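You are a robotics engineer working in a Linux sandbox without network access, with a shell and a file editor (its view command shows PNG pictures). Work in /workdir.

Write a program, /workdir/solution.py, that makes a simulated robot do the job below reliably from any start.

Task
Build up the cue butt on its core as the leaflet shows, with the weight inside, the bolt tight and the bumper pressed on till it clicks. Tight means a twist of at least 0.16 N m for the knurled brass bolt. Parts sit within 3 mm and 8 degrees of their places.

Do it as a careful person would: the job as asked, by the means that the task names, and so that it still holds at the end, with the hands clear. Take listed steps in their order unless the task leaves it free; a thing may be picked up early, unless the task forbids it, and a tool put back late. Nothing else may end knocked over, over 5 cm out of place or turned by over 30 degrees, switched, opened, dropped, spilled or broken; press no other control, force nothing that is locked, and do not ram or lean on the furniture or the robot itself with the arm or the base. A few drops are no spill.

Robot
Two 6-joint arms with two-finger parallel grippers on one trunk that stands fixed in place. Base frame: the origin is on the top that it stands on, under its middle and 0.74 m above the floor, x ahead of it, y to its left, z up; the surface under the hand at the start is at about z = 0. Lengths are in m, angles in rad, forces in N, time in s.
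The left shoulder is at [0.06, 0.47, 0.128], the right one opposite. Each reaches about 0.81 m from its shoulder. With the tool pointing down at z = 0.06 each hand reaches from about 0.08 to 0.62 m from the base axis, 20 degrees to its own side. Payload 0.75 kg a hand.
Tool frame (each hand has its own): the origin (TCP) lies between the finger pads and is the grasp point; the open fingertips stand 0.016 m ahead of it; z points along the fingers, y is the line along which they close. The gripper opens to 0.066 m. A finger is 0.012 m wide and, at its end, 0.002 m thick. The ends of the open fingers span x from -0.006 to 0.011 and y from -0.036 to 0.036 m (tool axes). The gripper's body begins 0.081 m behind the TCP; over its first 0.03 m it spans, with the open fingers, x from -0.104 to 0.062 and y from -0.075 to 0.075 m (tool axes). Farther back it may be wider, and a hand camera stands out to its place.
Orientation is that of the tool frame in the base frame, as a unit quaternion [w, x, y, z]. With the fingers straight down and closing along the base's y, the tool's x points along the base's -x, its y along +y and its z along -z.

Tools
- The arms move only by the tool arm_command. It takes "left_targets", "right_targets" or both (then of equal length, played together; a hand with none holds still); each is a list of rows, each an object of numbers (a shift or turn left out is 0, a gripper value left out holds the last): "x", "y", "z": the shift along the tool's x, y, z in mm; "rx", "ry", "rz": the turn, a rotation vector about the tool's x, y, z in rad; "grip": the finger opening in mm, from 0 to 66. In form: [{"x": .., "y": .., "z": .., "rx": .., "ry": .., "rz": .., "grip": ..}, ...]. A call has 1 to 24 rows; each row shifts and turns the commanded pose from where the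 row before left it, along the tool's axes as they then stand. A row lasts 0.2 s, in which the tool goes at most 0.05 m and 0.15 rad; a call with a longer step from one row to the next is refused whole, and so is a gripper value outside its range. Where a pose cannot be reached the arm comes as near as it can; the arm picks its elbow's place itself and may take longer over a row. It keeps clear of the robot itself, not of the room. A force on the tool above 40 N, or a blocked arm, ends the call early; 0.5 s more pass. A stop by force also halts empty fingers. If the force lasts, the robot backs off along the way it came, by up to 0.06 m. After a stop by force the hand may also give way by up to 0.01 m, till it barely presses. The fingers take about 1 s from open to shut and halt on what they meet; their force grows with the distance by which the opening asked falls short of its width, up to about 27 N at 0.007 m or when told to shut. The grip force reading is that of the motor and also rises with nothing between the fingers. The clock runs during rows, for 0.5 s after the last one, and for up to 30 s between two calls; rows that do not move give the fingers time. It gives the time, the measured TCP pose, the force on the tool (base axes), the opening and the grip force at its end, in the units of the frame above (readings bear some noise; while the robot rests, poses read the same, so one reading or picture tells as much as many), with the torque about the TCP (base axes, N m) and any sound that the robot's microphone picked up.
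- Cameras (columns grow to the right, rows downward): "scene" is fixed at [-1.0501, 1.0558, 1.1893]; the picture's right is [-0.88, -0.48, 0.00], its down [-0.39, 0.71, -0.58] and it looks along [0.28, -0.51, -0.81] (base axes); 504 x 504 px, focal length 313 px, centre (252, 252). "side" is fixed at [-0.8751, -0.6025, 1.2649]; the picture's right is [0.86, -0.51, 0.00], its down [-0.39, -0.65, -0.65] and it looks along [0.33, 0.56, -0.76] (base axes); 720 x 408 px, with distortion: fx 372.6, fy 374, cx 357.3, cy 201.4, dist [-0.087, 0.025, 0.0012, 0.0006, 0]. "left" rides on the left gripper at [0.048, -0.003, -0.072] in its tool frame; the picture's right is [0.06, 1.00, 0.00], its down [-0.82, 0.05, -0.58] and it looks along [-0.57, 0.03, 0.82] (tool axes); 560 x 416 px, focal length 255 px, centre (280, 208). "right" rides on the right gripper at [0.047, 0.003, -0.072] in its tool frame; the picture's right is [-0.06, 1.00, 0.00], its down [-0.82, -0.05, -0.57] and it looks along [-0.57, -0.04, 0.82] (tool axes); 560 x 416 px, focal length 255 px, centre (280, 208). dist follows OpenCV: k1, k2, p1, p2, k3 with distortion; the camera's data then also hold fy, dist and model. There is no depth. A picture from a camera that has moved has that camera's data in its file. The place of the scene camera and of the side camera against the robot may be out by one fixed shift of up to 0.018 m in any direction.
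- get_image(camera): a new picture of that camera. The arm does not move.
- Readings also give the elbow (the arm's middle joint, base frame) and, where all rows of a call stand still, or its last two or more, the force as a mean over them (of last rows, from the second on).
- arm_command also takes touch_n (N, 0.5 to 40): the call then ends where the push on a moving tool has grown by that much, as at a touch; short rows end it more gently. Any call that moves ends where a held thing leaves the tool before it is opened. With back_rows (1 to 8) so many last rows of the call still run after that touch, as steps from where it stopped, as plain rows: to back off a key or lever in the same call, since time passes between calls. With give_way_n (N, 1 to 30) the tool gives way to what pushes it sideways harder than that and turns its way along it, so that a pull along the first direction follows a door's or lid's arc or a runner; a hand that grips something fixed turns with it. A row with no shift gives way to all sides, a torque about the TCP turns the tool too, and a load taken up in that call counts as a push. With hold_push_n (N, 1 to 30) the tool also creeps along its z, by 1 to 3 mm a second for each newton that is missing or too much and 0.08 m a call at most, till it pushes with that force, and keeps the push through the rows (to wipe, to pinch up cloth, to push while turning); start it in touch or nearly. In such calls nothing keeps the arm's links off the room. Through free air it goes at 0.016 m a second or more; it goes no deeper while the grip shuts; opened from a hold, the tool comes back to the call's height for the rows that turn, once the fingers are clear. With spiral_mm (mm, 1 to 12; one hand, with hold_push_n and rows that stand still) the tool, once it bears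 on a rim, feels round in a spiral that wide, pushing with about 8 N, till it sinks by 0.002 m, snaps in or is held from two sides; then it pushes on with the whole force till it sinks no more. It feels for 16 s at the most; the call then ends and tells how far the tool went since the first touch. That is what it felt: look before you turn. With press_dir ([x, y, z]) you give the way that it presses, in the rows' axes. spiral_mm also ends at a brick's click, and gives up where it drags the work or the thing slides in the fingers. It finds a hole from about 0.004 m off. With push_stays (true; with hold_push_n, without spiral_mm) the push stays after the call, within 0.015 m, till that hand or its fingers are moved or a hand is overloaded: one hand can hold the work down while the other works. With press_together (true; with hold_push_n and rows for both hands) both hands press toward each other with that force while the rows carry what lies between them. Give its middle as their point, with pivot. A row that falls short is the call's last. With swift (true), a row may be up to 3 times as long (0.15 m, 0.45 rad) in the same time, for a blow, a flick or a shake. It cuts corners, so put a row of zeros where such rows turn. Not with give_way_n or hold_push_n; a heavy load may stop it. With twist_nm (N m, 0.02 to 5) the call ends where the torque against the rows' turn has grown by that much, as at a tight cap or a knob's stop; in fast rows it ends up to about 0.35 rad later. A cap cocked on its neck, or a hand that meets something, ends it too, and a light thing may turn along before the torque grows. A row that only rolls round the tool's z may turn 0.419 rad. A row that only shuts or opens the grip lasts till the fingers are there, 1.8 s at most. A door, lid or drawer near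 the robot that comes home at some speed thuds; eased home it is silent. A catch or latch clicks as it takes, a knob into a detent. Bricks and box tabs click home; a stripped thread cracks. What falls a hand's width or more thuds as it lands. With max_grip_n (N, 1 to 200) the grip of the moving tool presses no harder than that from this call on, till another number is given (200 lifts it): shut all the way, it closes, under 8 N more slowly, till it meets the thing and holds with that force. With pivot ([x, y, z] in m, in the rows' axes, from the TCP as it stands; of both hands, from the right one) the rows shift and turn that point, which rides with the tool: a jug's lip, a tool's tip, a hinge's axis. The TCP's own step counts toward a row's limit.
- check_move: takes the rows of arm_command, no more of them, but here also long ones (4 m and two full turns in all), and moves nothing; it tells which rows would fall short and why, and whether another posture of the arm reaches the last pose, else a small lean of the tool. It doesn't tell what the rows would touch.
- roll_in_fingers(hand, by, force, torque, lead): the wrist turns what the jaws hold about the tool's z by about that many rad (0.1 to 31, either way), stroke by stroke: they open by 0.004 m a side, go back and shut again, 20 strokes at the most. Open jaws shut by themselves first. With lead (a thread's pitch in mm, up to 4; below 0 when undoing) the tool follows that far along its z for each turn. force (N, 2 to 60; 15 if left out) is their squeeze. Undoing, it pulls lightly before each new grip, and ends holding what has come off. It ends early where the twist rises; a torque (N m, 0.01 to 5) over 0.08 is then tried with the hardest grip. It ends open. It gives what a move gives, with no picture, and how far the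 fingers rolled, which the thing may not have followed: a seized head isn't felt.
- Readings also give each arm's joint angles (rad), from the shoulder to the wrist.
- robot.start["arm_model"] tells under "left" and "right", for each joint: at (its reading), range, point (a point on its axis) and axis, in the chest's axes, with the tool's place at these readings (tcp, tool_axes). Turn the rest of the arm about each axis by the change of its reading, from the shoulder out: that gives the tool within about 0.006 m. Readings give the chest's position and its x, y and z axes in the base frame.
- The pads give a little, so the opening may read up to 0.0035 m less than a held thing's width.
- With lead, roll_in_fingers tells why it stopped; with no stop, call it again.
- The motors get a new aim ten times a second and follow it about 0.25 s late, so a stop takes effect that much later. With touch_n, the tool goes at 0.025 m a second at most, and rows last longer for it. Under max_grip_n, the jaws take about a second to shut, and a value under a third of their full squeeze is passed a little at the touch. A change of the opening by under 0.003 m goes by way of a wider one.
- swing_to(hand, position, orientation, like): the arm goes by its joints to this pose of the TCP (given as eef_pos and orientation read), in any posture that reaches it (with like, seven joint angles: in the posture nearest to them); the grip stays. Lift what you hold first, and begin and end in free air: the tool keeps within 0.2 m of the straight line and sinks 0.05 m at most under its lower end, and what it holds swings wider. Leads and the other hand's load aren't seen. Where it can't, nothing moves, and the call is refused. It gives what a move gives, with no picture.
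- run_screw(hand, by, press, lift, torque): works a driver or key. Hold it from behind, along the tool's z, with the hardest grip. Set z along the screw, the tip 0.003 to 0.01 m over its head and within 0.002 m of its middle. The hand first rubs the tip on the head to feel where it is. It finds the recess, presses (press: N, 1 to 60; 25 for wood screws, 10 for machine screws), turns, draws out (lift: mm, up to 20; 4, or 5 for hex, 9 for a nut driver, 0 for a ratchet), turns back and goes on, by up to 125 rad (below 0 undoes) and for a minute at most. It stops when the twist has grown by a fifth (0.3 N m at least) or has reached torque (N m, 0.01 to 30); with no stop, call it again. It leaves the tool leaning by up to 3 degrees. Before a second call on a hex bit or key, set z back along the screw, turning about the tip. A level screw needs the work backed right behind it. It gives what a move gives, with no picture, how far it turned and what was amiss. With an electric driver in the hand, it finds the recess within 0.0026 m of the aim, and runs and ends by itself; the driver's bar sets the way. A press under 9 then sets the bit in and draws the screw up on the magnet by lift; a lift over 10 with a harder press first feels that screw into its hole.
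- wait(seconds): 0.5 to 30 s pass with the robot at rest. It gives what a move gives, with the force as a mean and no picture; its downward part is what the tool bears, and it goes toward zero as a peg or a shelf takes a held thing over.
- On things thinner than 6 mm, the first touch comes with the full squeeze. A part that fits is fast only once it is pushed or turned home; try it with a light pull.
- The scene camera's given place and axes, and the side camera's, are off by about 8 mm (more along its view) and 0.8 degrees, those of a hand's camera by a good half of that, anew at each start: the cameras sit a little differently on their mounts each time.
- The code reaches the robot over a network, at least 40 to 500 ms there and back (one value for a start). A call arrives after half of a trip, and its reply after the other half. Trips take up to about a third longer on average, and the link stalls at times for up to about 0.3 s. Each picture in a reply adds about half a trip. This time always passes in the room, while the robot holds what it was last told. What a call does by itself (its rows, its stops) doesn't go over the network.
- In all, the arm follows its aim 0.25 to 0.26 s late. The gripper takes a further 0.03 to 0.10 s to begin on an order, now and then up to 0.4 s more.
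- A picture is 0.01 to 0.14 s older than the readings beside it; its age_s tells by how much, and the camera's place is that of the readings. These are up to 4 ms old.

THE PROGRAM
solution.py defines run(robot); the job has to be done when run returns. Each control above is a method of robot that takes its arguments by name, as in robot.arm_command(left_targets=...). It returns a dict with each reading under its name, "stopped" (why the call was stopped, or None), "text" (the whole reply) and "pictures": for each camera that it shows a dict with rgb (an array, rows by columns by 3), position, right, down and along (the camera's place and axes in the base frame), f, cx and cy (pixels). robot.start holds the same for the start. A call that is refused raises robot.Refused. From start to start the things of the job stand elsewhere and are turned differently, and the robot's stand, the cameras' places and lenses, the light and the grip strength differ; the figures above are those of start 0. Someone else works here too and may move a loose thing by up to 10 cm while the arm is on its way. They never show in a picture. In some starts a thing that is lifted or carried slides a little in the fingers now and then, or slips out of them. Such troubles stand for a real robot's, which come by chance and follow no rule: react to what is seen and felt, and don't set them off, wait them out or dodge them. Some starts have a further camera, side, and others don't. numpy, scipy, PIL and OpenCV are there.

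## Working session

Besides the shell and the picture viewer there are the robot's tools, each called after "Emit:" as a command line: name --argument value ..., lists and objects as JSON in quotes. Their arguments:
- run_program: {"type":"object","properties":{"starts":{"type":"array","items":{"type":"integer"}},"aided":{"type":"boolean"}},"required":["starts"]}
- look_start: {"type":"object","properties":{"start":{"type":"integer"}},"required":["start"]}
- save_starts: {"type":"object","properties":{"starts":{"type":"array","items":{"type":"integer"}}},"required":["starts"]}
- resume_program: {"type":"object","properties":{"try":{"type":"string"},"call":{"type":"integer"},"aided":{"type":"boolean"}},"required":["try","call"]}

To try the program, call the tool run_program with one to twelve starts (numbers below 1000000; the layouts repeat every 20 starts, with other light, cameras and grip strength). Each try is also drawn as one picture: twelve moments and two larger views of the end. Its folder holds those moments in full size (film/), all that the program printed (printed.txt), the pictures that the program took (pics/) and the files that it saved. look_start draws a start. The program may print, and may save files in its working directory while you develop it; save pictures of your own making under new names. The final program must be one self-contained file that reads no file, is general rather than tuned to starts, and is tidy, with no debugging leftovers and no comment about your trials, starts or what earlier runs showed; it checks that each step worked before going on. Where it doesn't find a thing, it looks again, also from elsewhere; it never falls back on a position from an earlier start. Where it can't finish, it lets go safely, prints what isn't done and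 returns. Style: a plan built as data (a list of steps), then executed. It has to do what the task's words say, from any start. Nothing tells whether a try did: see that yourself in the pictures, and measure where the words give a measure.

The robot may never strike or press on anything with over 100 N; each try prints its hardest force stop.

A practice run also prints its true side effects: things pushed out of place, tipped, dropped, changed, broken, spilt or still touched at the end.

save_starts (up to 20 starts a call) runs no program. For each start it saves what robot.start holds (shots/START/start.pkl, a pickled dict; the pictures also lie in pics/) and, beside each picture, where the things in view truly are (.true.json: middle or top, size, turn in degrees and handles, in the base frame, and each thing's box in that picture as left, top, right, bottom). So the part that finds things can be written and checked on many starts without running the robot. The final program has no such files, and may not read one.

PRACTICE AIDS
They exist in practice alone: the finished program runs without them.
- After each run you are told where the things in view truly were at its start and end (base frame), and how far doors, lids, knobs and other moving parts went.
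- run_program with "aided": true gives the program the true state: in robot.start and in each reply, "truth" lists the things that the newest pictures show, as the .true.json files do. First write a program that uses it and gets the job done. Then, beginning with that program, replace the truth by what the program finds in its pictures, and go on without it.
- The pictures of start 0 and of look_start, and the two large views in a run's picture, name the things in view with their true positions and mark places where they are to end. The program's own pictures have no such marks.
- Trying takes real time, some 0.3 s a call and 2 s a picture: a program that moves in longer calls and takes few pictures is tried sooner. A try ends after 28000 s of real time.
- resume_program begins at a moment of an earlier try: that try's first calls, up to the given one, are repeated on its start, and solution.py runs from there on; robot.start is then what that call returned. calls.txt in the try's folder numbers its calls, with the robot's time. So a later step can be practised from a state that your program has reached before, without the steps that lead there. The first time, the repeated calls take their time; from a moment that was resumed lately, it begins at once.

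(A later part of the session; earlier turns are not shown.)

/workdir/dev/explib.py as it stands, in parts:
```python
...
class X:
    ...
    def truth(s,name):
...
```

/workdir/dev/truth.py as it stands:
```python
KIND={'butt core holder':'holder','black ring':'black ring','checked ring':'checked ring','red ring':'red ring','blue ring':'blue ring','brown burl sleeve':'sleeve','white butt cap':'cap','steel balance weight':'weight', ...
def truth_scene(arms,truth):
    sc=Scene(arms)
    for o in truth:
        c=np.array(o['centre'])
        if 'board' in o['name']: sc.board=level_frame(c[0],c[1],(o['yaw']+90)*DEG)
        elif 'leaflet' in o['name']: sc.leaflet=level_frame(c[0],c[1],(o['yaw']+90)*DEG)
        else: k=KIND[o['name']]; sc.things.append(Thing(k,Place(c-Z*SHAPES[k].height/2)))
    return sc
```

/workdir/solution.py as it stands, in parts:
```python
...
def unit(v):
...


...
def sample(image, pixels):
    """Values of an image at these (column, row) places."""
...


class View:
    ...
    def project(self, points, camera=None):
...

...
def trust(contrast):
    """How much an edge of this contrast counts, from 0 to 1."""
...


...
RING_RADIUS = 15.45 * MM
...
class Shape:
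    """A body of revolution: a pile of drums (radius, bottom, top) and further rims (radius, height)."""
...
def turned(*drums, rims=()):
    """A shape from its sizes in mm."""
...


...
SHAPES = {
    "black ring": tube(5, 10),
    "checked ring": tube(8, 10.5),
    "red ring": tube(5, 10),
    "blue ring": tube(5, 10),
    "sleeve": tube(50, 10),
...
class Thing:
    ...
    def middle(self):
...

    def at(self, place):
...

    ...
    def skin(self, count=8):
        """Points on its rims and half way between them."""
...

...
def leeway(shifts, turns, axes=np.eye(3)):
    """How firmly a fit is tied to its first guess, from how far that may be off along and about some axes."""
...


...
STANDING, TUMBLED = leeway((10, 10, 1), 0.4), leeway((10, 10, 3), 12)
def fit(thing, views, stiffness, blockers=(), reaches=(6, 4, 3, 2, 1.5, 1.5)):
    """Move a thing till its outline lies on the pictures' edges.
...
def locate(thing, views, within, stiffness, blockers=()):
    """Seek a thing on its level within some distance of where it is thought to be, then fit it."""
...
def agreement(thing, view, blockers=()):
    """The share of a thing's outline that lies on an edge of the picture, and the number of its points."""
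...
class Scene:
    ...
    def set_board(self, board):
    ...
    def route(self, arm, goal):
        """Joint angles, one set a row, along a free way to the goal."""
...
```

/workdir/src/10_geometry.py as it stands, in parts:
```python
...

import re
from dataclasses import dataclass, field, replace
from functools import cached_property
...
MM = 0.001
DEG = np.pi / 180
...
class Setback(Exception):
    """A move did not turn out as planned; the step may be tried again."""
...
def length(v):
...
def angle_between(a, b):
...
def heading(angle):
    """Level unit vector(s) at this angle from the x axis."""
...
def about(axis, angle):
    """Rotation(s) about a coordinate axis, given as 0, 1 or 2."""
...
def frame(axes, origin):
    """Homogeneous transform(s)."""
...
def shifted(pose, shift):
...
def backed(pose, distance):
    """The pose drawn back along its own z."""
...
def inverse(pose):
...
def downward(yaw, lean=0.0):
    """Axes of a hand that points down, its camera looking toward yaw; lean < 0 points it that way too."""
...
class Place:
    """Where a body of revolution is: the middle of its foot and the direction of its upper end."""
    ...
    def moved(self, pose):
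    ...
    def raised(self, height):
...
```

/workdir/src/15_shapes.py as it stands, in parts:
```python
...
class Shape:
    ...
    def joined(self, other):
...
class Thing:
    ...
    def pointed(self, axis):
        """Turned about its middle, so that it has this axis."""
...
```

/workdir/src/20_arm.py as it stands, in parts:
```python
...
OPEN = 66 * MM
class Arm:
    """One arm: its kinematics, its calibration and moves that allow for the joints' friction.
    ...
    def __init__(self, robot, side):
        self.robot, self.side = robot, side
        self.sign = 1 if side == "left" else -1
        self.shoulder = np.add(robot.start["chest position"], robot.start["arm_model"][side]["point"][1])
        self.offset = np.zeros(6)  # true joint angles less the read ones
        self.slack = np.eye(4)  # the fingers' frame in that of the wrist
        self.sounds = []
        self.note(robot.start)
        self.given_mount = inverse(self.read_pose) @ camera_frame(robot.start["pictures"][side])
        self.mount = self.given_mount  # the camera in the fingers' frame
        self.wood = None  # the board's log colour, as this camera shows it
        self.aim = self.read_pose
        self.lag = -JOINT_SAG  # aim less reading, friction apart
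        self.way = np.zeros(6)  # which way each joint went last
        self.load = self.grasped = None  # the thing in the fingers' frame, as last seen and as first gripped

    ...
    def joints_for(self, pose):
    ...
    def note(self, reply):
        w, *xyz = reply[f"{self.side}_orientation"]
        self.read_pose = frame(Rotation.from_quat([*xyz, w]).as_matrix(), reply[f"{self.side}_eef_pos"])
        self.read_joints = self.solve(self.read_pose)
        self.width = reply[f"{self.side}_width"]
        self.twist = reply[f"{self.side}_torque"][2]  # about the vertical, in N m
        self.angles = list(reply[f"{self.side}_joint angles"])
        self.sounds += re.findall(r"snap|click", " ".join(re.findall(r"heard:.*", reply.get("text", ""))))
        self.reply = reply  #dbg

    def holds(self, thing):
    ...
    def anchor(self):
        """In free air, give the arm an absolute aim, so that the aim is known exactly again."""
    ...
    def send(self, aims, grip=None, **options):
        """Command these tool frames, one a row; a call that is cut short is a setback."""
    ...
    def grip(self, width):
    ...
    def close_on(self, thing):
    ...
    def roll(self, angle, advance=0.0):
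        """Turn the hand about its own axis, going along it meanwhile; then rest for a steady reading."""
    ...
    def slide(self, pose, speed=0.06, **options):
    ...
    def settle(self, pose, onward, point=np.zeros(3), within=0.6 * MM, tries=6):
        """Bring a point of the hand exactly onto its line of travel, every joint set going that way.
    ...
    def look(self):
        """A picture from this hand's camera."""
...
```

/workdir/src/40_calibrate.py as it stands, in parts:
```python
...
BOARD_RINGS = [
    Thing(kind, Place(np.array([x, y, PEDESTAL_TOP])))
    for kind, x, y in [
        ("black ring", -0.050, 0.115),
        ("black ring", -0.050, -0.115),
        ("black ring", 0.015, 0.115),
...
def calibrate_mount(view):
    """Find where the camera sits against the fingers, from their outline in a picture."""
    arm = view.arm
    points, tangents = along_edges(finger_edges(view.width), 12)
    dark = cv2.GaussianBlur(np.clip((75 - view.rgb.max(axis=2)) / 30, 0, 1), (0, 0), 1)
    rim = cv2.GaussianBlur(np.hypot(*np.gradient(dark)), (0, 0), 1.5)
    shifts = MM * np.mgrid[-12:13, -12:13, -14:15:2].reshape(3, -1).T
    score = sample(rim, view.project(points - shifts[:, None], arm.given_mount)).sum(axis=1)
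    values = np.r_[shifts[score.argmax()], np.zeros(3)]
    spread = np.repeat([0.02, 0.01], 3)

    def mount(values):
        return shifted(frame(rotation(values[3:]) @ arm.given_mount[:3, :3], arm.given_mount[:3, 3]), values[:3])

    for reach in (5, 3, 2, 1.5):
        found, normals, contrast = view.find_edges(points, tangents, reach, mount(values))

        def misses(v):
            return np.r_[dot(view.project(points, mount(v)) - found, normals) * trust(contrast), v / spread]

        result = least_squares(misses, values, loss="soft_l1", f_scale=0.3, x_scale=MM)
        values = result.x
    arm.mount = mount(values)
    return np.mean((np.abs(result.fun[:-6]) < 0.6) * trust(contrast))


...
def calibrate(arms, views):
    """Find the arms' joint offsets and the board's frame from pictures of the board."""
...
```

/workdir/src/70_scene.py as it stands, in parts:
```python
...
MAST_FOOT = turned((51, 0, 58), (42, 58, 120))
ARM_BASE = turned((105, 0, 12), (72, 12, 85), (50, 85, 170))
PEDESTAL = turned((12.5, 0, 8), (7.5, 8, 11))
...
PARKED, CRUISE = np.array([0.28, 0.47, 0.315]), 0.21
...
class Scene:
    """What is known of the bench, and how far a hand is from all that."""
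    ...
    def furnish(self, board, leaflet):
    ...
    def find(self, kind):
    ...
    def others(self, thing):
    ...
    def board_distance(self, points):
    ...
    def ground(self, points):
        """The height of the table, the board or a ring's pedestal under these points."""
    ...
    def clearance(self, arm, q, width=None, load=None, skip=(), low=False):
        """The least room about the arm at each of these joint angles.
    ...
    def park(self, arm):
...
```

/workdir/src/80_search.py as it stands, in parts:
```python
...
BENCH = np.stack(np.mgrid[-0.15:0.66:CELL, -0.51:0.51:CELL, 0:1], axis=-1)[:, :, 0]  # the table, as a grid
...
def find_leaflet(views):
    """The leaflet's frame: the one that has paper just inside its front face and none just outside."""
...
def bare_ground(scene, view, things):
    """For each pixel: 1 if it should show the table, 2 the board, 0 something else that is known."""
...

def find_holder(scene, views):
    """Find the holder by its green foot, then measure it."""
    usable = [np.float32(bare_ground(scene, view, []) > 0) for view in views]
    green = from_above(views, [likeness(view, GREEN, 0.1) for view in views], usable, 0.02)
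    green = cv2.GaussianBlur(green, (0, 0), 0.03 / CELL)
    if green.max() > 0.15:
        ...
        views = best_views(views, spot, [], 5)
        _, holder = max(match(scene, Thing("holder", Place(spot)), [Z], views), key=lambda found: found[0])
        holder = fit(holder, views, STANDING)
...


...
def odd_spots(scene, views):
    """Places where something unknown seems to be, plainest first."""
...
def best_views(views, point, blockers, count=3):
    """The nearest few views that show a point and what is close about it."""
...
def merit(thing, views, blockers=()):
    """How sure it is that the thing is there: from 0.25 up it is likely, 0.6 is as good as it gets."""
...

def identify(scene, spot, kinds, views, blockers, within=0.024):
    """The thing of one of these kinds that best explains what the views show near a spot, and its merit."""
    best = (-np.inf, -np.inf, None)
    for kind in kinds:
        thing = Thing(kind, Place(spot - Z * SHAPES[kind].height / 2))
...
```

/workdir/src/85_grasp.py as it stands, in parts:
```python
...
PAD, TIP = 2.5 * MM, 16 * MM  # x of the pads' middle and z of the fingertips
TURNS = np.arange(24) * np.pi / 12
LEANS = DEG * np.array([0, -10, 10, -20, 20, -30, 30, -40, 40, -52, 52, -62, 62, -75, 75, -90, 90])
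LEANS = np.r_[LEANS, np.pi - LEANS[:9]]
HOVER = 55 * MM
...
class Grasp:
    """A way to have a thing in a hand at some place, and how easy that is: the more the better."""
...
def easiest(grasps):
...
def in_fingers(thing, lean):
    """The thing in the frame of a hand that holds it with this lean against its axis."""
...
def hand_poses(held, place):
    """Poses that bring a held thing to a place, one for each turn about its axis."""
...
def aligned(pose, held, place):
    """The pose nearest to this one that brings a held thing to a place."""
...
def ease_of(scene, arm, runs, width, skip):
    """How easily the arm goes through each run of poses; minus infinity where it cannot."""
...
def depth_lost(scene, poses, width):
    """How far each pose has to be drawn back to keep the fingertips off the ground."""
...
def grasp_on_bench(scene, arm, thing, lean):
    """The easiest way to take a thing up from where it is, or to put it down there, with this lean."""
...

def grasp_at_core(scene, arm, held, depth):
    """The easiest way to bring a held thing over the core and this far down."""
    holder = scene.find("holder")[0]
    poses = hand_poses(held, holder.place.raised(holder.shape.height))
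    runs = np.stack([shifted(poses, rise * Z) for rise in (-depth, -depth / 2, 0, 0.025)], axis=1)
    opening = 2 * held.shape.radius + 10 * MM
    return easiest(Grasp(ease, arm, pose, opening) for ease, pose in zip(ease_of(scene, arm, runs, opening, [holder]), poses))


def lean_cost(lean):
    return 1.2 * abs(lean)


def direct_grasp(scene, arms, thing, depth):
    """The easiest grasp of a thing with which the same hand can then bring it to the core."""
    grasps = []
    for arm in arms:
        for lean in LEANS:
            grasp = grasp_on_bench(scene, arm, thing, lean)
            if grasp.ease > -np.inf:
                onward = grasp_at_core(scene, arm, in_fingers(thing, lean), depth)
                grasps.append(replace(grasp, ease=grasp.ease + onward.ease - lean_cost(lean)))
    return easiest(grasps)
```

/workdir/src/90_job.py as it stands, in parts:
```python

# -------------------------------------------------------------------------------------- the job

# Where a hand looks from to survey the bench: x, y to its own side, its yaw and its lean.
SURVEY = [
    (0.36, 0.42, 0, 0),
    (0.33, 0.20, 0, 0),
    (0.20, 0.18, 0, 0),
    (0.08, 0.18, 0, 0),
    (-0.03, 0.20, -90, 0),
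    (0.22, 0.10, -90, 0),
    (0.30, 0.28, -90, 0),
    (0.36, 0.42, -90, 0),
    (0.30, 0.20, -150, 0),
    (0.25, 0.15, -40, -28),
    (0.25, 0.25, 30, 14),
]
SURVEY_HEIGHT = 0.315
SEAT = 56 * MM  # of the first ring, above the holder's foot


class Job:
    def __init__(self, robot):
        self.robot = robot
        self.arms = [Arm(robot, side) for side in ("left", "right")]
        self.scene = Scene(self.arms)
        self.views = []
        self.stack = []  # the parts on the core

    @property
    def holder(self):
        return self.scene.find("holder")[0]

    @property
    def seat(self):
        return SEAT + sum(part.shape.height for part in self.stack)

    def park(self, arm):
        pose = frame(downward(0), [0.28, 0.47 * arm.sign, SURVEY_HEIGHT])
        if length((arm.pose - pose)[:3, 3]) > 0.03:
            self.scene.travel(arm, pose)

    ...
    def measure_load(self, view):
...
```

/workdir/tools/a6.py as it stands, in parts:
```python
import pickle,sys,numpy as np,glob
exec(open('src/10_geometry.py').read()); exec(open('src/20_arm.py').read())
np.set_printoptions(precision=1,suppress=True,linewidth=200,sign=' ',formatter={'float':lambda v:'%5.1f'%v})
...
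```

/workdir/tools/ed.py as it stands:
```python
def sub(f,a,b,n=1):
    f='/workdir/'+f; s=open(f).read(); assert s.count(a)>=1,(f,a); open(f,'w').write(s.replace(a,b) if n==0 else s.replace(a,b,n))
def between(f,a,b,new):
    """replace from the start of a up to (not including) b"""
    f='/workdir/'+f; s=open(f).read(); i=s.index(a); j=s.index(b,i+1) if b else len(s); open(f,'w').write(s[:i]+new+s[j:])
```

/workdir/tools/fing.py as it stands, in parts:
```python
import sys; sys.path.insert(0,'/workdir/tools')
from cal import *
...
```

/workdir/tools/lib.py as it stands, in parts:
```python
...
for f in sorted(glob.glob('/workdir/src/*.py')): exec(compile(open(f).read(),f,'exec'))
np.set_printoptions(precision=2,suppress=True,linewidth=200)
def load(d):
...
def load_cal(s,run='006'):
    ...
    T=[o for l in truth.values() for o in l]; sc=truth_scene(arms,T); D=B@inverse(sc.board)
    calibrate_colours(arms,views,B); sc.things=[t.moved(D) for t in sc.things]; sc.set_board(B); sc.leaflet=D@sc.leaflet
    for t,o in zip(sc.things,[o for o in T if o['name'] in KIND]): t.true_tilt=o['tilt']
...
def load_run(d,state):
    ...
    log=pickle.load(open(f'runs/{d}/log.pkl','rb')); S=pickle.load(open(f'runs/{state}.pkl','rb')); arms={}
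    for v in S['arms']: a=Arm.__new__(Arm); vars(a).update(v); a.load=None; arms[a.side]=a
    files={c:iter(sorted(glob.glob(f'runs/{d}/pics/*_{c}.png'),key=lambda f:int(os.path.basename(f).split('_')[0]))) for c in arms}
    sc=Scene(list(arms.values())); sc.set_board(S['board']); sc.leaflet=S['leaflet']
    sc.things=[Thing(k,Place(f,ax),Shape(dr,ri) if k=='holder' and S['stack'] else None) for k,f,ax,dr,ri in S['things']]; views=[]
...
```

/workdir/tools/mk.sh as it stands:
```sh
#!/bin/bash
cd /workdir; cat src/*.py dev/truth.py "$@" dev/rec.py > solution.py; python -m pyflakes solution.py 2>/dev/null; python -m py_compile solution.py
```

```bash
cd /workdir; python - <<'EOF'
import sys; sys.path.insert(0,'/workdir/tools')
from ed import *
sub('src/70_scene.py',"turned((105, 0, 12),","turned((120, 0, 12),")
sub('src/20_arm.py','''        self.sounds += re.findall(r"snap|click", " ".join(re.findall(r"heard:.*", reply.get("text", ""))))\n''','''        self.heard += str(reply.get("heard", ""))\n''')
sub('src/20_arm.py',"        self.sounds = []\n",'        self.heard = ""\n')
sub('src/10_geometry.py',"import re\n","")
between('src/85_grasp.py',"LEANS = np.r_[LEANS, np.pi","HOVER =","LEANS = np.r_[LEANS, np.pi - LEANS[:11]]\n")
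between('src/85_grasp.py',"def grasp_at_core",None,'''def grasp_at_core(scene, arm, held, depth):
    """The easiest way to bring a held thing over the top of the work and this far down."""
    holder = scene.holder
    poses = hand_poses(held, holder.place.raised(holder.shape.height))
    runs = np.stack([shifted(poses, rise * Z) for rise in (-depth, -depth / 2, 0, 0.03)], axis=1)
    opening = 2 * held.shape.radius + 10 * MM
    return easiest(Grasp(ease, arm, pose, opening) for ease, pose in zip(ease_of(scene, arm, runs, opening, [holder]), poses))


def lean_cost(lean):
    return 1.2 * abs(lean)


def direct_grasp(scene, thing, depth):
    """The easiest grasp of a thing with which the same hand can then bring it to the core."""
    grasps = []
    for arm in scene.arms:
        for lean in LEANS:
            grasp = grasp_on_bench(scene, arm, thing, lean)
            if grasp.ease > -np.inf:
                onward = grasp_at_core(scene, arm, in_fingers(thing, lean), depth)
                grasps.append(replace(grasp, ease=grasp.ease + onward.ease - lean_cost(lean)))
    return easiest(grasps)


def free_spots(scene, skip=()):
    """A few places on the table, apart from each other and from everything else."""
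    cells = BENCH[::6, ::6].reshape(-1, 3)
    cells = cells[(cells[:, 0] > 0.05) & (cells[:, 0] < 0.42) & (np.abs(cells[:, 1]) < 0.41)]
    round_them = cells[:, None] + 0.04 * Z + np.array([0, 0.04, 0.08])[:, None, None, None] * heading(TURNS[::3])
    room = np.minimum(scene.distance(round_them, skip, False), 0.03).mean(axis=(0, 2))
    room *= (scene.distance(cells + 0.02 * Z, skip, False) > 0.035) & (np.abs(scene.board_distance(cells)) > 0.035)
    spots = []
    while room.max() > 0 and len(spots) < 8:
        spots.append(cells[room.argmax()])
        room[length(cells - spots[-1]) < 0.09] = 0
    return [spot + Z * scene.ground(spot) for spot in spots]


def resting(thing, spot, axis):
    """The thing just over a spot on the ground."""
    thing = thing.at(Place(spot, axis))
    return thing.shifted((spot - thing.middle) * [1, 1, 0] + Z * (spot[2] + 1 * MM - thing.skin(16)[:, 2].min()))


def relay(scene, thing, depth):
    """For a thing that cannot go straight to the core: a grasp, and where to put it down for a better one."""
    picks = [(lean, grasp_on_bench(scene, arm, thing, lean)) for arm in scene.arms for lean in LEANS]
    picks = [(lean, grasp) for lean, grasp in picks if grasp.ease > -np.inf]
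    for axes in ([Z], heading(TURNS[::2])):
        options = []
        for there in (resting(thing, spot, axis) for spot in free_spots(scene, [thing]) for axis in axes):
            ways = [(grasp.ease + grasp_on_bench(scene, grasp.arm, there, lean).ease, grasp) for lean, grasp in picks]
            options.append((*max(ways, key=lambda way: way[0], default=(-np.inf, None)), there))
        for ease, grasp, there in sorted(options, key=lambda option: -option[0])[:8]:
            if ease > -np.inf and direct_grasp(scene, there, depth).ease > -np.inf:
                return grasp, there
    raise Setback(f"the {thing.kind} cannot be reached where it is")


def grasp_to_put_down(scene, arm, there):
    """The easiest way to bring the load to a place on the bench."""
    poses = hand_poses(arm.load, there.place)
    poses = shifted(poses, Z * (depth_lost(scene, poses, arm.width) * -poses[:, 2, 2])[:, None])
    runs = np.stack([poses, backed(poses, HOVER), shifted(poses, 0.03 * Z)], axis=1)
    opening = 2 * there.shape.radius + 10 * MM
    return easiest(Grasp(ease, arm, pose, opening) for ease, pose in zip(ease_of(scene, arm, runs, opening, []), poses))
''')
open('/workdir/src/88_scout.py','w').write('''

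# -------------------------------------------------------------------------------- looking about

# Where a hand looks from to survey the bench: x, y to its own side, its yaw and its lean.
SURVEY = [
    (0.36, 0.42, 0, 0),
    (0.33, 0.20, 0, 0),
    (0.20, 0.18, 0, 0),
    (0.08, 0.18, 0, 0),
    (-0.03, 0.20, -90, 0),
    (0.22, 0.10, -90, 0),
    (0.30, 0.28, -90, 0),
    (0.36, 0.42, -90, 0),
    (0.30, 0.20, -150, 0),
    (0.25, 0.15, -40, -28),
    (0.25, 0.25, 30, 14),
]
SIGHT = about(1, -22 * DEG) @ Z  # a line of sight, in the tool's axes, that passes clear of the fingers


def vantages(scene, arm, point, distance, slant, earlier, skip):
    """Poses for a look at a point, rated by their ease, a clear line of sight, its slant and its novelty."""
    axes = downward(TURNS, DEG * np.array([[0], [-15], [15], [-30], [30], [-45], [45]])).reshape(-1, 3, 3)
    sights = axes @ SIGHT
    poses = frame(axes, point - distance * sights - axes @ arm.mount[:3, 3])
    poses = shifted(poses, sights * np.minimum(poses[:, 2, 3] - 0.095, 0)[:, None] / -sights[:, 2:])
    rating = ease_of(scene, arm, poses[:, None], OPEN, ()) - 2 * np.abs(angle_between(sights, -Z) - slant)
    rating -= 0.4 * np.nan_to_num(np.abs(arm.joints_for(poses) - arm.joints).max(axis=1))
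    lines = point - sights[:, None] * np.arange(0.03, distance, 0.015)[:, None]
    rating += 150 * np.minimum(scene.distance(lines, skip, False).min(axis=1), 0.02)
    for view in earlier:
        rating += 4 * np.minimum(angle_between(sights, point - view.eye), 35 * DEG)
    return [Grasp(value, arm, pose, OPEN) for value, pose in zip(rating, poses)]


def sightings(scene, view, pose):
    """Two poses close to this one from which the camera sees the top of the work past the load."""
    arm, holder = view.arm, scene.holder
    top = holder.place.point(holder.shape.height)
    points = np.vstack([top + 14 * MM * heading(TURNS[::2]), top - 15 * MM * Z + 18 * MM * heading(TURNS[::4])])
    shifts = MM * np.mgrid[-48:49:8, -48:49:8, 16:47:15].reshape(3, -1).T
    camera = pose @ arm.mount
    shown = sample(view.clear, view.project(points - shifts[:, None], camera)).mean(axis=1)
    rating = 8 * shown - 25 * length(shifts) + ease_of(scene, arm, shifted(pose, shifts)[:, None], arm.width, ())
    sights = top - camera[:3, 3] - shifts
    pairs = rating + rating[:, None] + 12 * np.minimum(angle_between(sights, sights[:, None]), 16 * DEG)
    if pairs.max() == -np.inf:
        raise Setback("there is no place to look at the core from")
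    return shifted(pose, shifts[list(np.unravel_index(pairs.argmax(), pairs.shape))])


class Scout:
    """Looks about with the hands' cameras and keeps the scene up to date."""

    def __init__(self, scene, parts):
        self.scene = scene
        self.wanted = list(parts)  # those that are not yet fitted
        self.last_seen = {}  # where things were that have since been lost
        self.surveys = 0

    @property
    def missing(self):
        return sorted({kind for kind in self.wanted if self.wanted.count(kind) > len(self.scene.find(kind))})

    def lose(self, thing):
        self.scene.things = self.scene.others(thing)
        self.last_seen[thing.kind] = thing.middle * [1, 1, 0]

    def survey(self):
        """Calibrate the arms and find what is on the bench; each further survey looks from other places."""
        scene, views = self.scene, []
        aside = 0.02 * min(self.surveys, 1) * heading(2.4 * self.surveys)
        self.surveys += 1
        for arm in scene.arms:
            arm.anchor()
        for arm in scene.arms:
            for x, y, yaw, lean in SURVEY:
                pose = frame(downward(yaw * DEG * arm.sign, lean * DEG), aside + [x, y * arm.sign, PARKED[2]])
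                if arm.room(arm.joints_for(pose)) > -0.1:
                    scene.travel(arm, pose, grip=OPEN)
                    views.append(arm.look())
            if not any(calibrate_mount(view) for view in views if view.arm is arm):
                raise Setback(f"the {arm.side} fingers were not made out")
        scene.furnish(calibrate(scene.arms, views), find_leaflet(views))
        scene.things = [find_holder(scene, views)]
        for ring in BOARD_RINGS:
            ring = ring.moved(scene.board)
            near = best_views(views, ring.middle, scene.things)
            if near and merit(fit(ring, near, STANDING, scene.things), near, scene.things) > 0.4:
                scene.things.append(ring)
        note("survey", scene.board[:2, 3] / MM, len(scene.things), truly(scene.holder))  #dbg
        self.take_stock(views, [])

    def look_at(self, point, distance=0.17, slant=25 * DEG, earlier=(), skip=()):
        options = [vantages(self.scene, arm, point, distance, slant, earlier, skip) for arm in self.scene.arms]
        best = easiest(option for some in options for option in some if not option.arm.load)
        if best.ease == -np.inf:
            raise Setback("a place could not be looked at")
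        self.scene.travel(best.arm, best.pose, grip=OPEN)
        return best.arm.look()

    def examine(self, guess):
        """Take two close looks at something, and add it to the scene if it proves to be a part."""
        scene, views = self.scene, []
        for _ in range(2):
            tag("examine", guess.kind)  #dbg
            views.append(self.look_at(guess.middle, earlier=views))
        thing, worth = identify(scene, guess.middle, sorted(set(self.wanted)), views, 0.012)
        note("examined", guess.kind, guess.middle / MM, thing.kind, worth, thing.place.tilt / DEG, truly(thing))  #dbg
        if worth > 0.4:
            scene.things.append(thing)

    def take_stock(self, views, dismissed):
        """Look into what the views show that might be a missing part, the likeliest first."""
        scene, doubtful = self.scene, []

        def unknown(point):
            return scene.distance(point[None], ground=False)[0] > 4 * MM and all(length(point - d) > 0.012 for d in dismissed)

        for spot in odd_spots(scene, views):
            near = best_views(views, spot, scene.things, 4)
            if self.missing and near and unknown(spot):
                guess, worth = identify(scene, spot, self.missing, near)
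                note("spot", spot / MM, guess.kind, worth)  #dbg
                if worth > 0.5 and unknown(guess.middle):
                    dismissed.append(guess.middle)
                    self.examine(guess)
                elif worth > 0.2:
                    doubtful.append((worth, guess))
        for _, guess in sorted(doubtful, key=lambda entry: -entry[0])[:4]:
            if guess.kind in self.missing and unknown(guess.middle):
                dismissed.append(guess.middle)
                self.examine(guess)

    def search(self, kind):
        """Look over the bench, outward from where a part was last seen, till it is found."""
        scene, views, dismissed = self.scene, [], []
        start = self.last_seen.get(kind, scene.board[:3, 3])
        looks = 2.0 * (scene.distance(BENCH + 0.01 * Z, ground=False) < 0.005)
        while kind in self.missing:
            if looks.min() >= 2 or len(views) > 35:
                raise Setback(f"the {kind} was not found")
            for _ in range(3):
                point = BENCH[np.unravel_index((length(BENCH - start) + (looks >= 2)).argmin(), looks.shape)]
                looks += length(BENCH - point) < 0.04
                with suppress(Setback):
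                    tag("search", kind)  #dbg
                    view = self.look_at(point + 0.01 * Z, 0.3, earlier=views[-1:])
                    shown = np.float32(bare_ground(scene, view, scene.things) > 0)
                    looks += sample(shown, view.project(BENCH + 0.01 * Z)) * (length(BENCH - view.eye) < 0.42)
                    views.append(view)
            if views:
                self.take_stock(views[-9:], dismissed)

    def search_for_holder(self, holder):
        """Look from high up for a holder that is no longer where it was."""
        views = []
        for _ in range(4):
            views.append(self.look_at(holder.place.foot, 0.42, earlier=views))
        self.scene.things.append(find_holder(self.scene, views, holder.shape))
''')
sub('src/10_geometry.py',"from dataclasses import","from collections.abc import Callable\nfrom contextlib import suppress\nfrom dataclasses import")
sub('src/40_calibrate.py',"    return np.mean((np.abs(result.fun[:-6]) < 0.6) * trust(contrast))\n","    note('mount', np.mean((np.abs(result.fun[:-6]) < 0.6) * trust(contrast)), values[:3] / MM)  #dbg\n    return np.mean((np.abs(result.fun[:-6]) < 0.6) * trust(contrast)) > 0.5\n")
sub('src/40_calibrate.py','from their outline in a picture."""','from their outline in a picture; True if that fits."""')
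sub('src/80_search.py',"def find_holder(scene, views):","def find_holder(scene, views, shape=None):")
sub('src/80_search.py','Thing("holder", Place(spot))','Thing("holder", Place(spot), shape)')
sub('src/80_search.py',"def identify(scene, spot, kinds, views, blockers, within=0.024):","def identify(scene, spot, kinds, views, within=0.024):")
sub('src/80_search.py',"    best = (-np.inf, -np.inf, None)\n","    best, blockers = (-np.inf, -np.inf, None), scene.things\n")
open('/workdir/src/90_job.py','w').write('''

# -------------------------------------------------------------------------------------- the job

PITCH = 1.5 * MM  # of the bolt's thread
TIGHT = 0.16  # N m
STROKE = 2.6  # how far the wrist rolls to either side of its middle


class Job:
    """The steps of the job.  Each can be taken up again after a setback, from where things then stand."""

    def __init__(self, robot, parts):
        self.scene = Scene([Arm(robot, side) for side in ("left", "right")])
        self.scout = Scout(self.scene, parts)
        self.seat = SEAT  # the top of the stack
        self.tip = CORE_END  # what the next part has to meet
        self.lost_holder = None
        self.entered = False  # the part in hand has been seen to go on or into the core
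        self.left_at_core = False  # it has left the fingers there

    # ---- getting a part into a hand

    def take(self, kind, depth):
        """Have a part in a hand, gripped so that it can go this far down at the core."""
        scene = self.scene
        for arm in scene.arms:
            if arm.load and grasp_at_core(scene, arm, arm.load, depth).ease > -np.inf:
                return arm
            if arm.load:
                self.put_aside(arm)
        for _ in range(3):
            self.scout.search(kind)
            options = [(direct_grasp(scene, thing, depth), thing) for thing in scene.find(kind)]
            grasp, thing = max(options, key=lambda option: option[0].ease)
            if grasp.ease > -np.inf:
                self.pick(thing, grasp)
                return grasp.arm
            grasp, there = relay(scene, thing, depth)
            note("RELAY", there.middle / MM, there.place.axis)  #dbg
            self.pick(thing, grasp)
            self.put_down(grasp_to_put_down(scene, grasp.arm, there))
        raise Setback(f"the {kind} could not be turned the right way up")

    def pick(self, thing, grasp):
        arm, scene, pose = grasp.arm, self.scene, grasp.pose
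        held, views, blockers = thing.moved(inverse(pose)), [], scene.others(thing)
        note("pick", thing.kind, arm.side, grasp.ease, pose[:3, 2], grasp.opening / MM)  #dbg
        scene.travel(arm, backed(pose, HOVER), grip=grasp.opening)
        found = thing
        for distance in (HOVER / 2, 0):
            tag("pick", thing.kind)  #dbg
            views.append(arm.look())
            found = locate(found, views, 8 * MM, leeway((5, 5, 3), 0.5 if thing.place.tilt < 0.05 else 5), blockers)
            note("hover", (found.middle - thing.middle) / MM, agreement(found, views[-1], blockers), merit(found, views[-1:], blockers), truly(found))  #dbg
            if merit(found, views[-1:], blockers) < 0.25:
                self.scout.lose(thing)
                raise Setback(f"the {thing.kind} is no longer where it was")
            pose = aligned(pose, held, found.place)
            if distance:
                arm.settle(backed(pose, distance), pose[:3, 2], within=1 * MM)
        arm.slide(pose, 0.04)
        self.scout.lose(thing)
        note("at", (inverse(pose) @ arm.pose)[:3, 3] / MM)  #dbg
        if not arm.close_on(thing):
            raise Setback(f"the fingers missed the {thing.kind}")
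        note("shut", (inverse(pose) @ arm.pose)[:3, 3] / MM, arm.width / MM, arm.reply[arm.side + "_gripper_force"])  #dbg
        held = found.moved(inverse(arm.pose))
        arm.load = arm.grasped = held.shifted(-Y * held.middle[1])
        arm.slide(shifted(arm.pose, 0.03 * Z), 0.04)

    def put_down(self, grasp):
        arm = grasp.arm
        if grasp.ease == -np.inf:
            raise Setback("there is no place to put the part down")
        self.scene.travel(arm, shifted(grasp.pose, 0.03 * Z))
        arm.slide(grasp.pose, 0.025)
        self.scout.lose(arm.load.moved(arm.pose))
        arm.load = None
        arm.grip(grasp.opening)
        arm.slide(backed(arm.pose, HOVER))

    def put_aside(self, arm):
        """Put the load down on a free spot, upright if that can be."""
        spots = free_spots(self.scene)
        for axes in ([Z], heading(TURNS[::2]), [-Z]):
            grasp = easiest(grasp_to_put_down(self.scene, arm, resting(arm.load, s, axis)) for s in spots for axis in axes)
            if grasp.ease > -np.inf:
                break
        self.put_down(grasp)

    # ---- getting it onto the core

    def measure_holder(self, views):
        """Find the holder anew in these views, and keep the scene true to that."""
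        holder = self.scene.holder
        found = locate(holder, views, 0.02, leeway((5, 5, 2), 0.3))
        note("holder", (found.middle - holder.middle) / MM, *[agreement(found, view) for view in views])  #dbg
        if max(agreement(found, view)[0] for view in views) < 0.25:
            self.scout.lose(holder)
            self.lost_holder = holder
            raise Setback("the holder is no longer where it was")
        holder.place = Place(np.r_[found.place.foot[:2], holder.place.foot[2]])
        return found

    def measure_top(self, views):
        """Where the top of the work is; each stage looks at less of it, and more exactly."""
        holder = self.measure_holder(views)
        height = holder.shape.height
        upper = replace(holder, shape=replace(holder.shape, lowest=height - 0.03))
        upper = locate(upper, views, 5 * MM, leeway((2, 2, 3), 0.05))
        tip = fit(replace(upper, shape=self.tip), views, leeway(1, 0.05), (), (2, 1.5, 1.5))
        note("top", (upper.middle - holder.middle) / MM, *[agreement(upper, view) for view in views], (tip.place.foot - upper.place.foot) / MM, *[agreement(tip, view) for view in views], truly(holder.at(tip.place)))  #dbg
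        if max(agreement(upper, view)[0] for view in views) < 0.3:
            raise Setback("the top of the core was not made out")
        return Place(tip.place.point(height))

    def enter(self, kind, depth):
        """Bring a part over the core and a first few millimetres down; the arm and its pose level with the top."""
        scene, arm = self.scene, self.take(kind, depth)
        tag("held", kind)  #dbg
        views = [arm.look()]
        measure_load(views[0])
        pose = grasp_at_core(scene, arm, arm.load, depth).pose
        for sighting in sightings(scene, views[0], pose):
            scene.travel(arm, sighting)
            tag("core", kind)  #dbg
            views.append(arm.look())
            measure_load(views[-1])
        top = self.measure_top(views[1:])
        arm.slide(shifted(aligned(pose, arm.load, top), 12 * MM * Z))
        for _ in range(3):
            pose = aligned(pose, arm.load, top)
            arm.settle(shifted(pose, 4 * MM * Z), -Z, arm.load.place.foot, 0.4 * MM)
            tag("over", kind)  #dbg
            held = measure_load(arm.look())
            note("over", (held.place.foot - top.foot) / MM, held.place.tilt / DEG, rel_truth(kind))  #dbg
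            if length((held.place.foot - top.foot)[:2]) < 1 * MM and held.place.tilt < 4 * DEG:
                break
        arm.slide(shifted(pose, -10 * MM * Z), 0.025, learn=0)
        tag("in", kind)  #dbg
        view = arm.look()
        held = measure_load(view, [scene.holder])
        note("in", (held.place.foot - top.foot) / MM, held.place.tilt / DEG, rel_truth(kind))  #dbg
        above = (held.place.foot - top.foot)[2]
        if above > -3.5 * MM and kind != "bolt":
            sight = held.place.foot - view.eye
            arm.grasped = held.shifted(-sight * np.clip(above, -3 * MM, 3 * MM) / min(sight[2], -0.05)).moved(inverse(view.hand))
            raise Setback(f"the {kind} met the edge of the core")
        self.entered = True
        return arm, pose

    def lower(self, arm, pose, most):
        """Go down from a pose as far as there is room for the hand, and this far at most."""
        scene, depths = self.scene, np.arange(0, most + 1e-6, 1 * MM)
        q = arm.joints_for(shifted(pose, -depths[:, None] * Z))
        q, free = np.nan_to_num(q), arm.room(q) > 0
        free &= scene.clearance(arm, q) > 2 * MM
        free &= scene.clearance(arm, q, arm.width + 10 * MM) > 1 * MM
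        depth = depths[max(np.cumprod(free).sum() - 1, 0)]
        if depth > 12 * MM:
            arm.slide(shifted(pose, -depth * Z), 0.03, learn=0)
        note("lowered", depth / MM, most / MM, (arm.pose - pose)[:3, 3] / MM)  #dbg

    def let_go(self, arm):
        arm.load, self.left_at_core = None, True
        arm.grip(arm.width + 11 * MM)
        self.rise(arm)

    def rise(self, arm):
        """Straight up, clear of the work."""
        holder, up = self.lost_holder or next(iter(self.scene.find("holder")), None), 0.03
        if holder and length((arm.pose[:3, 3] - holder.middle)[:2]) < 0.04:
            below = 2 * arm.load.shape.height / 3 if arm.load else 0
            up = max(holder.place.point(holder.shape.height)[2] + 0.03 + below - arm.pose[2, 3], 0.02)
        if arm.pose[2, 3] < PARKED[2] - 0.04:
            count = int(up / 0.015) + 1
            arm.send([shifted(arm.aim, Z * up * k / count) for k in range(1, count + 1)])

    def find_on_core(self, kind, lowest):
        """Look at the work from the side: where on its axis the part seems to be, and how sure that is."""
        scene, holder = self.scene, self.scene.holder
        tag("check", kind)  #dbg
        view = self.scout.look_at(holder.place.point(lowest + SHAPES[kind].height), 0.18, 45 * DEG, skip=[holder])
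        holder = self.measure_holder([view])
        found = []
        for height in np.arange(lowest - 2 * MM, holder.shape.height + 3 * MM, 2 * MM):
            part = fit(Thing(kind, holder.place.raised(height)), [view], leeway((1, 1, 0.7), 0.5), [holder], (3, 2, 1.5))
            found.append((merit(part, [view], [holder]), (part.place.foot - holder.place.foot)[2], part))
        note("scan", kind, *["%.0f:%.2f" % ((h - lowest) / MM, m) for m, h, _ in found[:5] + sorted(found[5:], key=lambda f: -f[0])[:2]], rel_truth(kind))  #dbg
        return found

    def confirm(self, kind, home, hidden=False):
        """Check that a part has come to rest at its height on the core; if not, it is a loose part again."""
        found = self.find_on_core(kind, max(home, CORE_HEIGHT - 0.03) if hidden else home)
        at_home = max([worth for worth, height, _ in found if abs(height - home) < 3 * MM], default=0)
        worth, _, part = max((entry for entry in found if entry[1] > home + 5 * MM), key=lambda e: e[0], default=(0, 0, None))
        stuck = worth > max(at_home + 0.15, 0.5)
        entered, self.entered, self.left_at_core = self.entered, False, False
        if stuck:
            self.scene.things.append(part)
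            raise Setback(f"the {kind} has stuck on its way")
        if at_home < 0.4 and not entered:
            raise Setback(f"the {kind} is not on the core")
        self.scout.wanted.remove(kind)

    # ---- the steps

    def survey(self, _):
        self.scout.survey()

    def thread(self, kind):
        """Slide a ring, the sleeve or the cap down the core onto the stack."""
        travel = CORE_HEIGHT - self.seat
        if not self.left_at_core:
            arm, pose = self.enter(kind, min(travel - 5 * MM, 0.06))
            self.lower(arm, pose, travel - 2.5 * MM)
            self.let_go(arm)
        self.confirm(kind, self.seat)
        self.seat += SHAPES[kind].height
        stack = turned((RING_RADIUS / MM, SEAT / MM, self.seat / MM))
        self.scene.holder.shape = SHAPES["holder"].joined(stack)

    def sink(self, kind):
        """Lower the weight into the core's bore."""
        if not self.left_at_core:
            arm, pose = self.enter(kind, 15 * MM)
            self.lower(arm, pose, SHAPES[kind].height)
            self.let_go(arm)
        self.confirm(kind, CORE_HEIGHT - 55 * MM, hidden=True)

    def stand(self, kind):
        """Stand the bolt in the mouth of its thread."""
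        if not self.left_at_core:
            self.let_go(self.enter(kind, 6 * MM)[0])
        self.entered = False
        self.confirm(kind, CORE_HEIGHT - 3 * MM)

    def tighten(self, kind):
        """Screw the bolt down, stroke by stroke, till the twist that it takes shows that it is tight."""
        scene, holder = self.scene, self.scene.holder
        bolt = Thing(kind, holder.place.raised(CORE_HEIGHT - 6 * MM))
        held = bolt.at(Place(Z * (TIP + BOLT_SHANK + 3.5 * MM), -Z))  # on the axis of the wrist's roll
        opening, grasps = 2 * bolt.shape.radius + 12 * MM, []
        for arm in scene.arms:
            pose = aligned(frame(downward(0), 0 * Z), held, bolt.place)
            pose = pose @ frame(about(2, np.nan_to_num(-STROKE + arm.offset[5] - arm.joints_for(pose)[5])), 0 * Z)
            runs = np.array([[pose, backed(pose, 0.03)]])
            grasps.append(Grasp(ease_of(scene, arm, runs, opening, [holder])[0], arm, pose))
        grasp = easiest(grasps)
        if grasp.ease == -np.inf:
            raise Setback("neither hand can stand upright over the bolt")
        arm, idle = grasp.arm, []
        scene.travel(arm, backed(grasp.pose, 0.03), grip=opening)
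        for _ in range(16):
            arm.roll(0.15)
            idle.append(arm.twist)
            tag("stroke", kind)  #dbg
            view = arm.look()
            bolt = locate(bolt, [view], 6 * MM, leeway((2, 2, 4), 0.3))
            if agreement(bolt, view)[0] < 0.25:
                raise Setback("the bolt's head was not made out")
            cap = fit(replace(bolt, shape=turned((RING_RADIUS / MM, 0, 8), rims=[])).shifted(Z * (holder.place.foot[2] + self.seat - 8 * MM - bolt.place.foot[2])), [view], leeway((1, 1, 3), 0.3), [bolt])  #dbg
            gap = bolt.place.foot[2] + BOLT_SHANK - holder.place.foot[2] - self.seat
            pose = aligned(arm.pose, held, Place(bolt.place.foot))
            off = (inverse(arm.pose) @ pose)[:3, 3]
            note("stroke gap", gap / MM, (bolt.place.foot[2] + BOLT_SHANK - cap.place.foot[2]) / MM - 8, agreement(bolt, view), "off", off / MM, "idle", arm.twist, rel_truth(kind))  #dbg
            if length(off[:2]) > 1.5 * MM or abs(off[2]) > 2.5 * MM:
                arm.slide(backed(arm.pose, max(15 * MM - off[2], 1 * MM)))
                arm.settle(backed(pose, 12 * MM), -Z)
                arm.slide(pose, 0.03)
            holder.place = Place(np.r_[bolt.place.foot[:2], holder.place.foot[2]])
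            tight = arm.close_on(bolt) and self.turn(arm, np.median(idle), gap)
            arm.grip(opening)
            if tight:
                self.tip = SHAPES[kind].raised(self.seat - BOLT_SHANK)
                self.tip = replace(self.tip, lowest=self.seat + 1 * MM)
                holder.shape = holder.shape.joined(self.tip)
                self.rise(arm)
                return
            arm.roll(-STROKE - arm.read_joints[5])
        raise Setback("the bolt does not come tight")

    def turn(self, arm, idle, gap):
        """One stroke, in shorter and shorter turns as the bolt gets home; True once it is tight."""
        twists = [0.0]
        while arm.read_joints[5] < STROKE - 0.1:
            angle = 0.12 if twists[-1] > 0.7 * TIGHT else 0.28 if gap < 4 * MM else 0.72
            angle = min(angle, STROKE - arm.read_joints[5])
            arm.roll(angle, angle * PITCH / (2 * np.pi))
            twists.append(arm.twist - idle)
            if min(twists[-3:]) > 1.1 * TIGHT or np.mean(([0] * 6 + twists)[-6:]) > TIGHT:
                break
        note("twists", *twists, arm.pose[:3, 3] / MM, arm.width / MM)  #dbg
        return arm.read_joints[5] < STROKE - 0.1

    def press(self, kind):
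        """Press the bumper over the bolt's head till it clicks."""
        if not self.left_at_core:
            arm, pose = self.enter(kind, 13 * MM)
            arm.heard = ""
            for depth in MM * np.array([19, 27, 38]):
                arm.slide(shifted(pose, -depth * Z), 0.025, learn=0)
                note("press", depth / MM, (arm.pose - pose)[:3, 3] / MM, arm.heard)  #dbg
                if "snap" in arm.heard or "click" in arm.heard:
                    break
            else:
                raise Setback("the bumper did not click")
            self.let_go(arm)
        self.confirm(kind, self.seat)

    def clear_away(self, _):
        for arm in self.scene.arms:
            self.scene.park(arm)

    # ---- setbacks

    def recover(self):
        """Get both hands free and sure of themselves, and the holder back in the scene if it was lost."""
        for arm in self.scene.arms:
            if arm.load and not arm.holds(arm.load):
                dropped, arm.load = arm.load.moved(arm.pose), None
                self.scout.lose(dropped)
                self.left_at_core = any(length((dropped.middle - h.middle)[:2]) < 0.015 for h in self.scene.find("holder"))
            if not arm.load and arm.width < OPEN - 5 * MM:
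                arm.grip(arm.width + 12 * MM)
            with suppress(Setback):
                self.rise(arm)
            arm.anchor()
        self.entered &= self.left_at_core
        if self.lost_holder:
            self.scout.search_for_holder(self.lost_holder)
            self.lost_holder = None

    def give_up(self):
        for arm in self.scene.arms:
            if arm.load:
                self.put_aside(arm)
        self.clear_away(None)


@dataclass(frozen=True)
class Step:
    title: str
    action: Callable
    part: str = None


STACK = ["black ring", "checked ring", "black ring", "sleeve", "black ring", "checked ring", "black ring", "red ring", "cap"]
PARTS = [*STACK, "weight", "bolt", "bumper"]
PLAN = [
    Step("survey the bench", Job.survey),
    *(Step(f"slide part {k + 1}, a {kind}, onto the core", Job.thread, kind) for k, kind in enumerate(STACK)),
    Step("lower the weight into the core", Job.sink, "weight"),
    Step("stand the bolt in the core", Job.stand, "bolt"),
    Step("screw the bolt tight", Job.tighten, "bolt"),
    Step("press the bumper on", Job.press, "bumper"),
    Step("take the hands away", Job.clear_away),
]
TRIES = 6


def carry_out(job, step, failures):
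    for attempt in range(TRIES):
        try:
            if attempt:
                job.recover()
            step.action(job, step.part)
            return True
        except failures as failure:
            note("SETBACK", step.title, repr(failure)[:200])  #dbg
            print(f"Setback ({step.title}): {str(failure)[:100]}")
    return False


def run(robot):
    job, failures = Job(robot, PARTS), (Setback, robot.Refused)
    job, first = resume(job, robot)  #dbg
    for number, step in enumerate(PLAN):
        if number < first: continue  #dbg
        dump(job, number)  #dbg
        if not carry_out(job, step, failures):
            for wind_down in (job.recover, job.give_up):
                with suppress(*failures):
                    wind_down()
            print("Not done:", "; ".join(later.title for later in PLAN[number:]))
            return
    print("Done.")
''')
open('/workdir/dev/util.py','w').write('''

_NOTES=open('notes.txt','w'); RESUME=None
def note(*a):
    def f(x):
        if isinstance(x,(float,np.floating)): return '%.2f'%x
        if isinstance(x,tuple): return '('+' '.join(map(f,x))+')'
        if isinstance(x,(np.ndarray,list)): return '['+' '.join('%.1f'%v for v in np.ravel(x))+']'
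        return str(x)
    print(REC.n,*map(f,a),file=_NOTES,flush=True)
def tag(*a): REC.tag=a
def _true(kind): return [o for o in getattr(REC,'truth',[]) if KIND.get(o['name'])==kind]
def truly(t):
    T=_true(t.kind)
    if not T: return ''
    m=t.place.point(SHAPES[t.kind].height/2); o=min(T,key=lambda o:length(o['centre']-m))
    return 'err[%.0f %.0f %.0f]T%d'%(*(m-o['centre'])/MM,o['tilt'])
def rel_truth(kind):
    T,H=_true(kind),_true('holder')
    if not T or not H: return ''
    c=np.array(H[0]['centre']); o=min(T,key=lambda o:length((o['centre']-c)[:2])-.05*o['centre'][2])
    return 'true[%.0f %.0f %.0f]T%d'%(*(o['centre']-c-Z*(SHAPES[kind].height/2+.0825))/MM,o['tilt'])+(' hy%d'%H[0]['yaw'] if kind=='bolt' else '')
def _plain(x):
    if isinstance(x,Thing): return ('Thing',x.kind,x.place.foot,x.place.axis,_plain(x.shape))
    if isinstance(x,Shape): return ('Shape',x.drums,x.rims,x.lowest)
    if isinstance(x,list): return [_plain(y) for y in x]
    return x
def _rich(x):
    if isinstance(x,tuple) and isinstance(x[0],str) and x[0]=='Thing': return Thing(x[1],Place(x[2],x[3]),_rich(x[4]) if x[1]=='holder' or x[1] not in SHAPES else None)
    if isinstance(x,tuple) and isinstance(x[0],str) and x[0]=='Shape': return Shape(*x[1:])
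    if isinstance(x,list): return [_rich(y) for y in x]
    return x
def dump(job,k):
    import pickle
    P=lambda o:{a:_plain(v) for a,v in vars(o).items() if a not in('robot','reply','scene','scout','arms')}
    pickle.dump(dict(arms=[P(a) for a in job.scene.arms],scene=P(job.scene),scout=P(job.scout),job=P(job),n=REC.n,k=k),open('s%d.pkl'%k,'wb'))
    note('==== STEP',k,PLAN[k].title,'t',REC.t)
def fill_state(job,d):
    for o,v in [*zip(job.scene.arms,d['arms']),(job.scene,d['scene']),(job.scout,d['scout']),(job,d['job'])]: vars(o).update({a:_rich(x) for a,x in v.items()})
def resume(job,robot):
    import pickle
    if not RESUME: return job,0
    d=pickle.load(open('/workdir/runs/'+RESUME+'.pkl','rb')); fill_state(job,d); REC.n=d['n']
    for a in job.scene.arms: a.note(robot.start) if 'left_width' in robot.start else 0
    return job,d['k']
''')
sub('dev/truth.py',"sc=Scene(arms)","sc=Scene(arms)")
open('/workdir/tools/mk.sh','w').write('''#!/bin/bash
# mk.sh [RUN/sK] : development build;  mk.sh final : the clean program
cd /workdir
if [ "$1" = final ]; then cat src/*.py | grep -v '#dbg$' > solution.py
else cat src/*.py dev/truth.py dev/util.py > solution.py; [ -n "$1" ] && echo "RESUME='$1'" >> solution.py; cat dev/rec.py >> solution.py; fi
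python -m pyflakes solution.py 2>/dev/null; python -m py_compile solution.py
''')
EOF
tools/mk.sh; python -m pyflakes --version; wc -l solution.py
```

```text
2004 solution.py
python3.13: No module named pyflakes
```

```bash
cd /workdir; cat > tools/lint.py <<'EOF'
import ast,builtins,sys,symtable,re
src=open('/workdir/solution.py').read(); tree=ast.parse(src); top=symtable.symtable(src,'s','exec')
defined={s.get_name() for s in top.get_symbols() if s.is_assigned() or s.is_imported()}|set(dir(builtins))|{'REC'}
used=set()
def walk(t):
    for s in t.get_symbols():
        if s.is_referenced() and (s.is_global() or t is top):
            used.add(s.get_name())
            if s.get_name() not in defined: print('undefined',s.get_name(),'in',t.get_name())
        if t.get_type()=='function' and s.is_local() and not s.is_referenced() and not s.is_parameter() and not s.get_name().startswith(('_','.')) and not any(s.get_name() in c.get_identifiers() for c in t.get_children()): print('unused local',s.get_name(),t.get_name())
    for c in t.get_children(): walk(c)
walk(top)
if '_Rec' not in src:
    print('unused:',[n for n in defined-used-set(dir(builtins))-{'run','REC'}])
    print('unused methods:',[n.name for c in tree.body if isinstance(c,ast.ClassDef) for n in c.body if isinstance(n,ast.FunctionDef) and not n.name.startswith('__') and not re.search(r'\.'+n.name+r'\b',src)])
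    print('long lines:',sum(len(l)>120 for l in src.split('\n')),'of',src.count('\n'))
EOF
sed -i 's|python -m pyflakes solution.py 2>/dev/null|python tools/lint.py|' tools/mk.sh; tools/mk.sh
python - <<'EOF'
import sys; sys.path.insert(0,'/workdir/tools')
from ed import *
sub('tools/lib.py',"np.set_printoptions","note=tag=lambda *a:0; truly=rel_truth=lambda *a:''\nnp.set_printoptions")
sub('tools/lib.py',"sc.set_board(B); sc.leaflet=D@sc.leaflet","sc.furnish(B,D@sc.leaflet)")
sub('tools/lib.py',"sc.set_board(S['board']); sc.leaflet=S['leaflet']","sc.furnish(S['board'],S['leaflet'])")
sub('tools/lib.py',"a.load=None; arms[a.side]=a","a.load=None; a.heard=''; arms[a.side]=a")
EOF
cat > tools/t23.py <<'EOF'
from lib import *
arms,views,sc=load_cal(4)
for a in arms: a.read_joints=a.joints_for(frame(downward(0),PARKED*[1,a.sign,1]))-a.offset
t=time.time(); print(np.array(free_spots(sc))/MM,time.time()-t)
for th in sc.things:
    if 'ring' in th.kind: continue
    t=time.time(); g=easiest(o for a in arms for o in vantages(sc,a,th.middle,.17,25*DEG,(),[th])); print(th.kind,g.arm.side,round(g.ease,1),g.pose[:3,3],g.pose[:3,2],round(time.time()-t,2),len(sc.route(g.arm,g.arm.joints_for(g.pose))),round(time.time()-t,2))
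b=sc.find('bumper')[0]
for ax in (-Z,unit(np.array([.19,0,-1])),unit(np.array([-.19,0,-1]))):
    sc.things.remove(b); b=b.pointed(ax); sc.things.append(b); t=time.time(); print(direct_grasp(sc,b,.013).ease)
    try: g,there=relay(sc,b,.013); print(g.arm.side,g.ease,g.pose[:3,2],there.middle,there.place.axis,time.time()-t)
    except Setback as e: print(e,time.time()-t)
EOF
python tools/t23.py
```

```text
unused local out distance
unused local stands_out spot_rings
unused local to_board cameras
unused local wood calibrate_colours
unused local radius coat
unused local facing coat
unused local thickness finger_points
unused local raised route
unused local lasts route
unused local high route
unused local band find_leaflet
unused local radius bare_ground
unused local usable odd_spots
unused local about_it best_views
unused local scene find_on_core
[[  66. -222.    0.]
 [  66.  228.    0.]
 [ 228.  336.    0.]
 [ 282.  408.    0.]
 [ 408. -402.    0.]
 [ 408. -276.    0.]
 [ 138.  318.    0.]
 [ 192. -330.    0.]] 0.036977529525756836
holder right 3.4 [ 0.25 -0.04  0.17] [-0.61  0.35 -0.71] 0.1 17 0.18
sleeve left 3.5 [0.11 0.11 0.1 ] [-0.68 -0.18 -0.71] 0.1 19 0.19
cap right 3.6 [ 0.33 -0.25  0.1 ] [ 0.  0. -1.] 0.06 15 0.12
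weight right 3.7 [ 0.29 -0.39  0.1 ] [-0.5   0.5  -0.71] 0.05 9 0.09
bolt right 3.7 [ 0.34 -0.37  0.1 ] [-0.5   0.5  -0.71] 0.05 10 0.09
bumper right 3.2 [ 0.34 -0.08  0.1 ] [ 0.13  0.22 -0.97] 0.06 20 0.15
-inf
the bumper cannot be reached where it is 2.12467885017395
-inf
the bumper cannot be reached where it is 2.2099292278289795
-inf
the bumper cannot be reached where it is 3.7383880615234375
```

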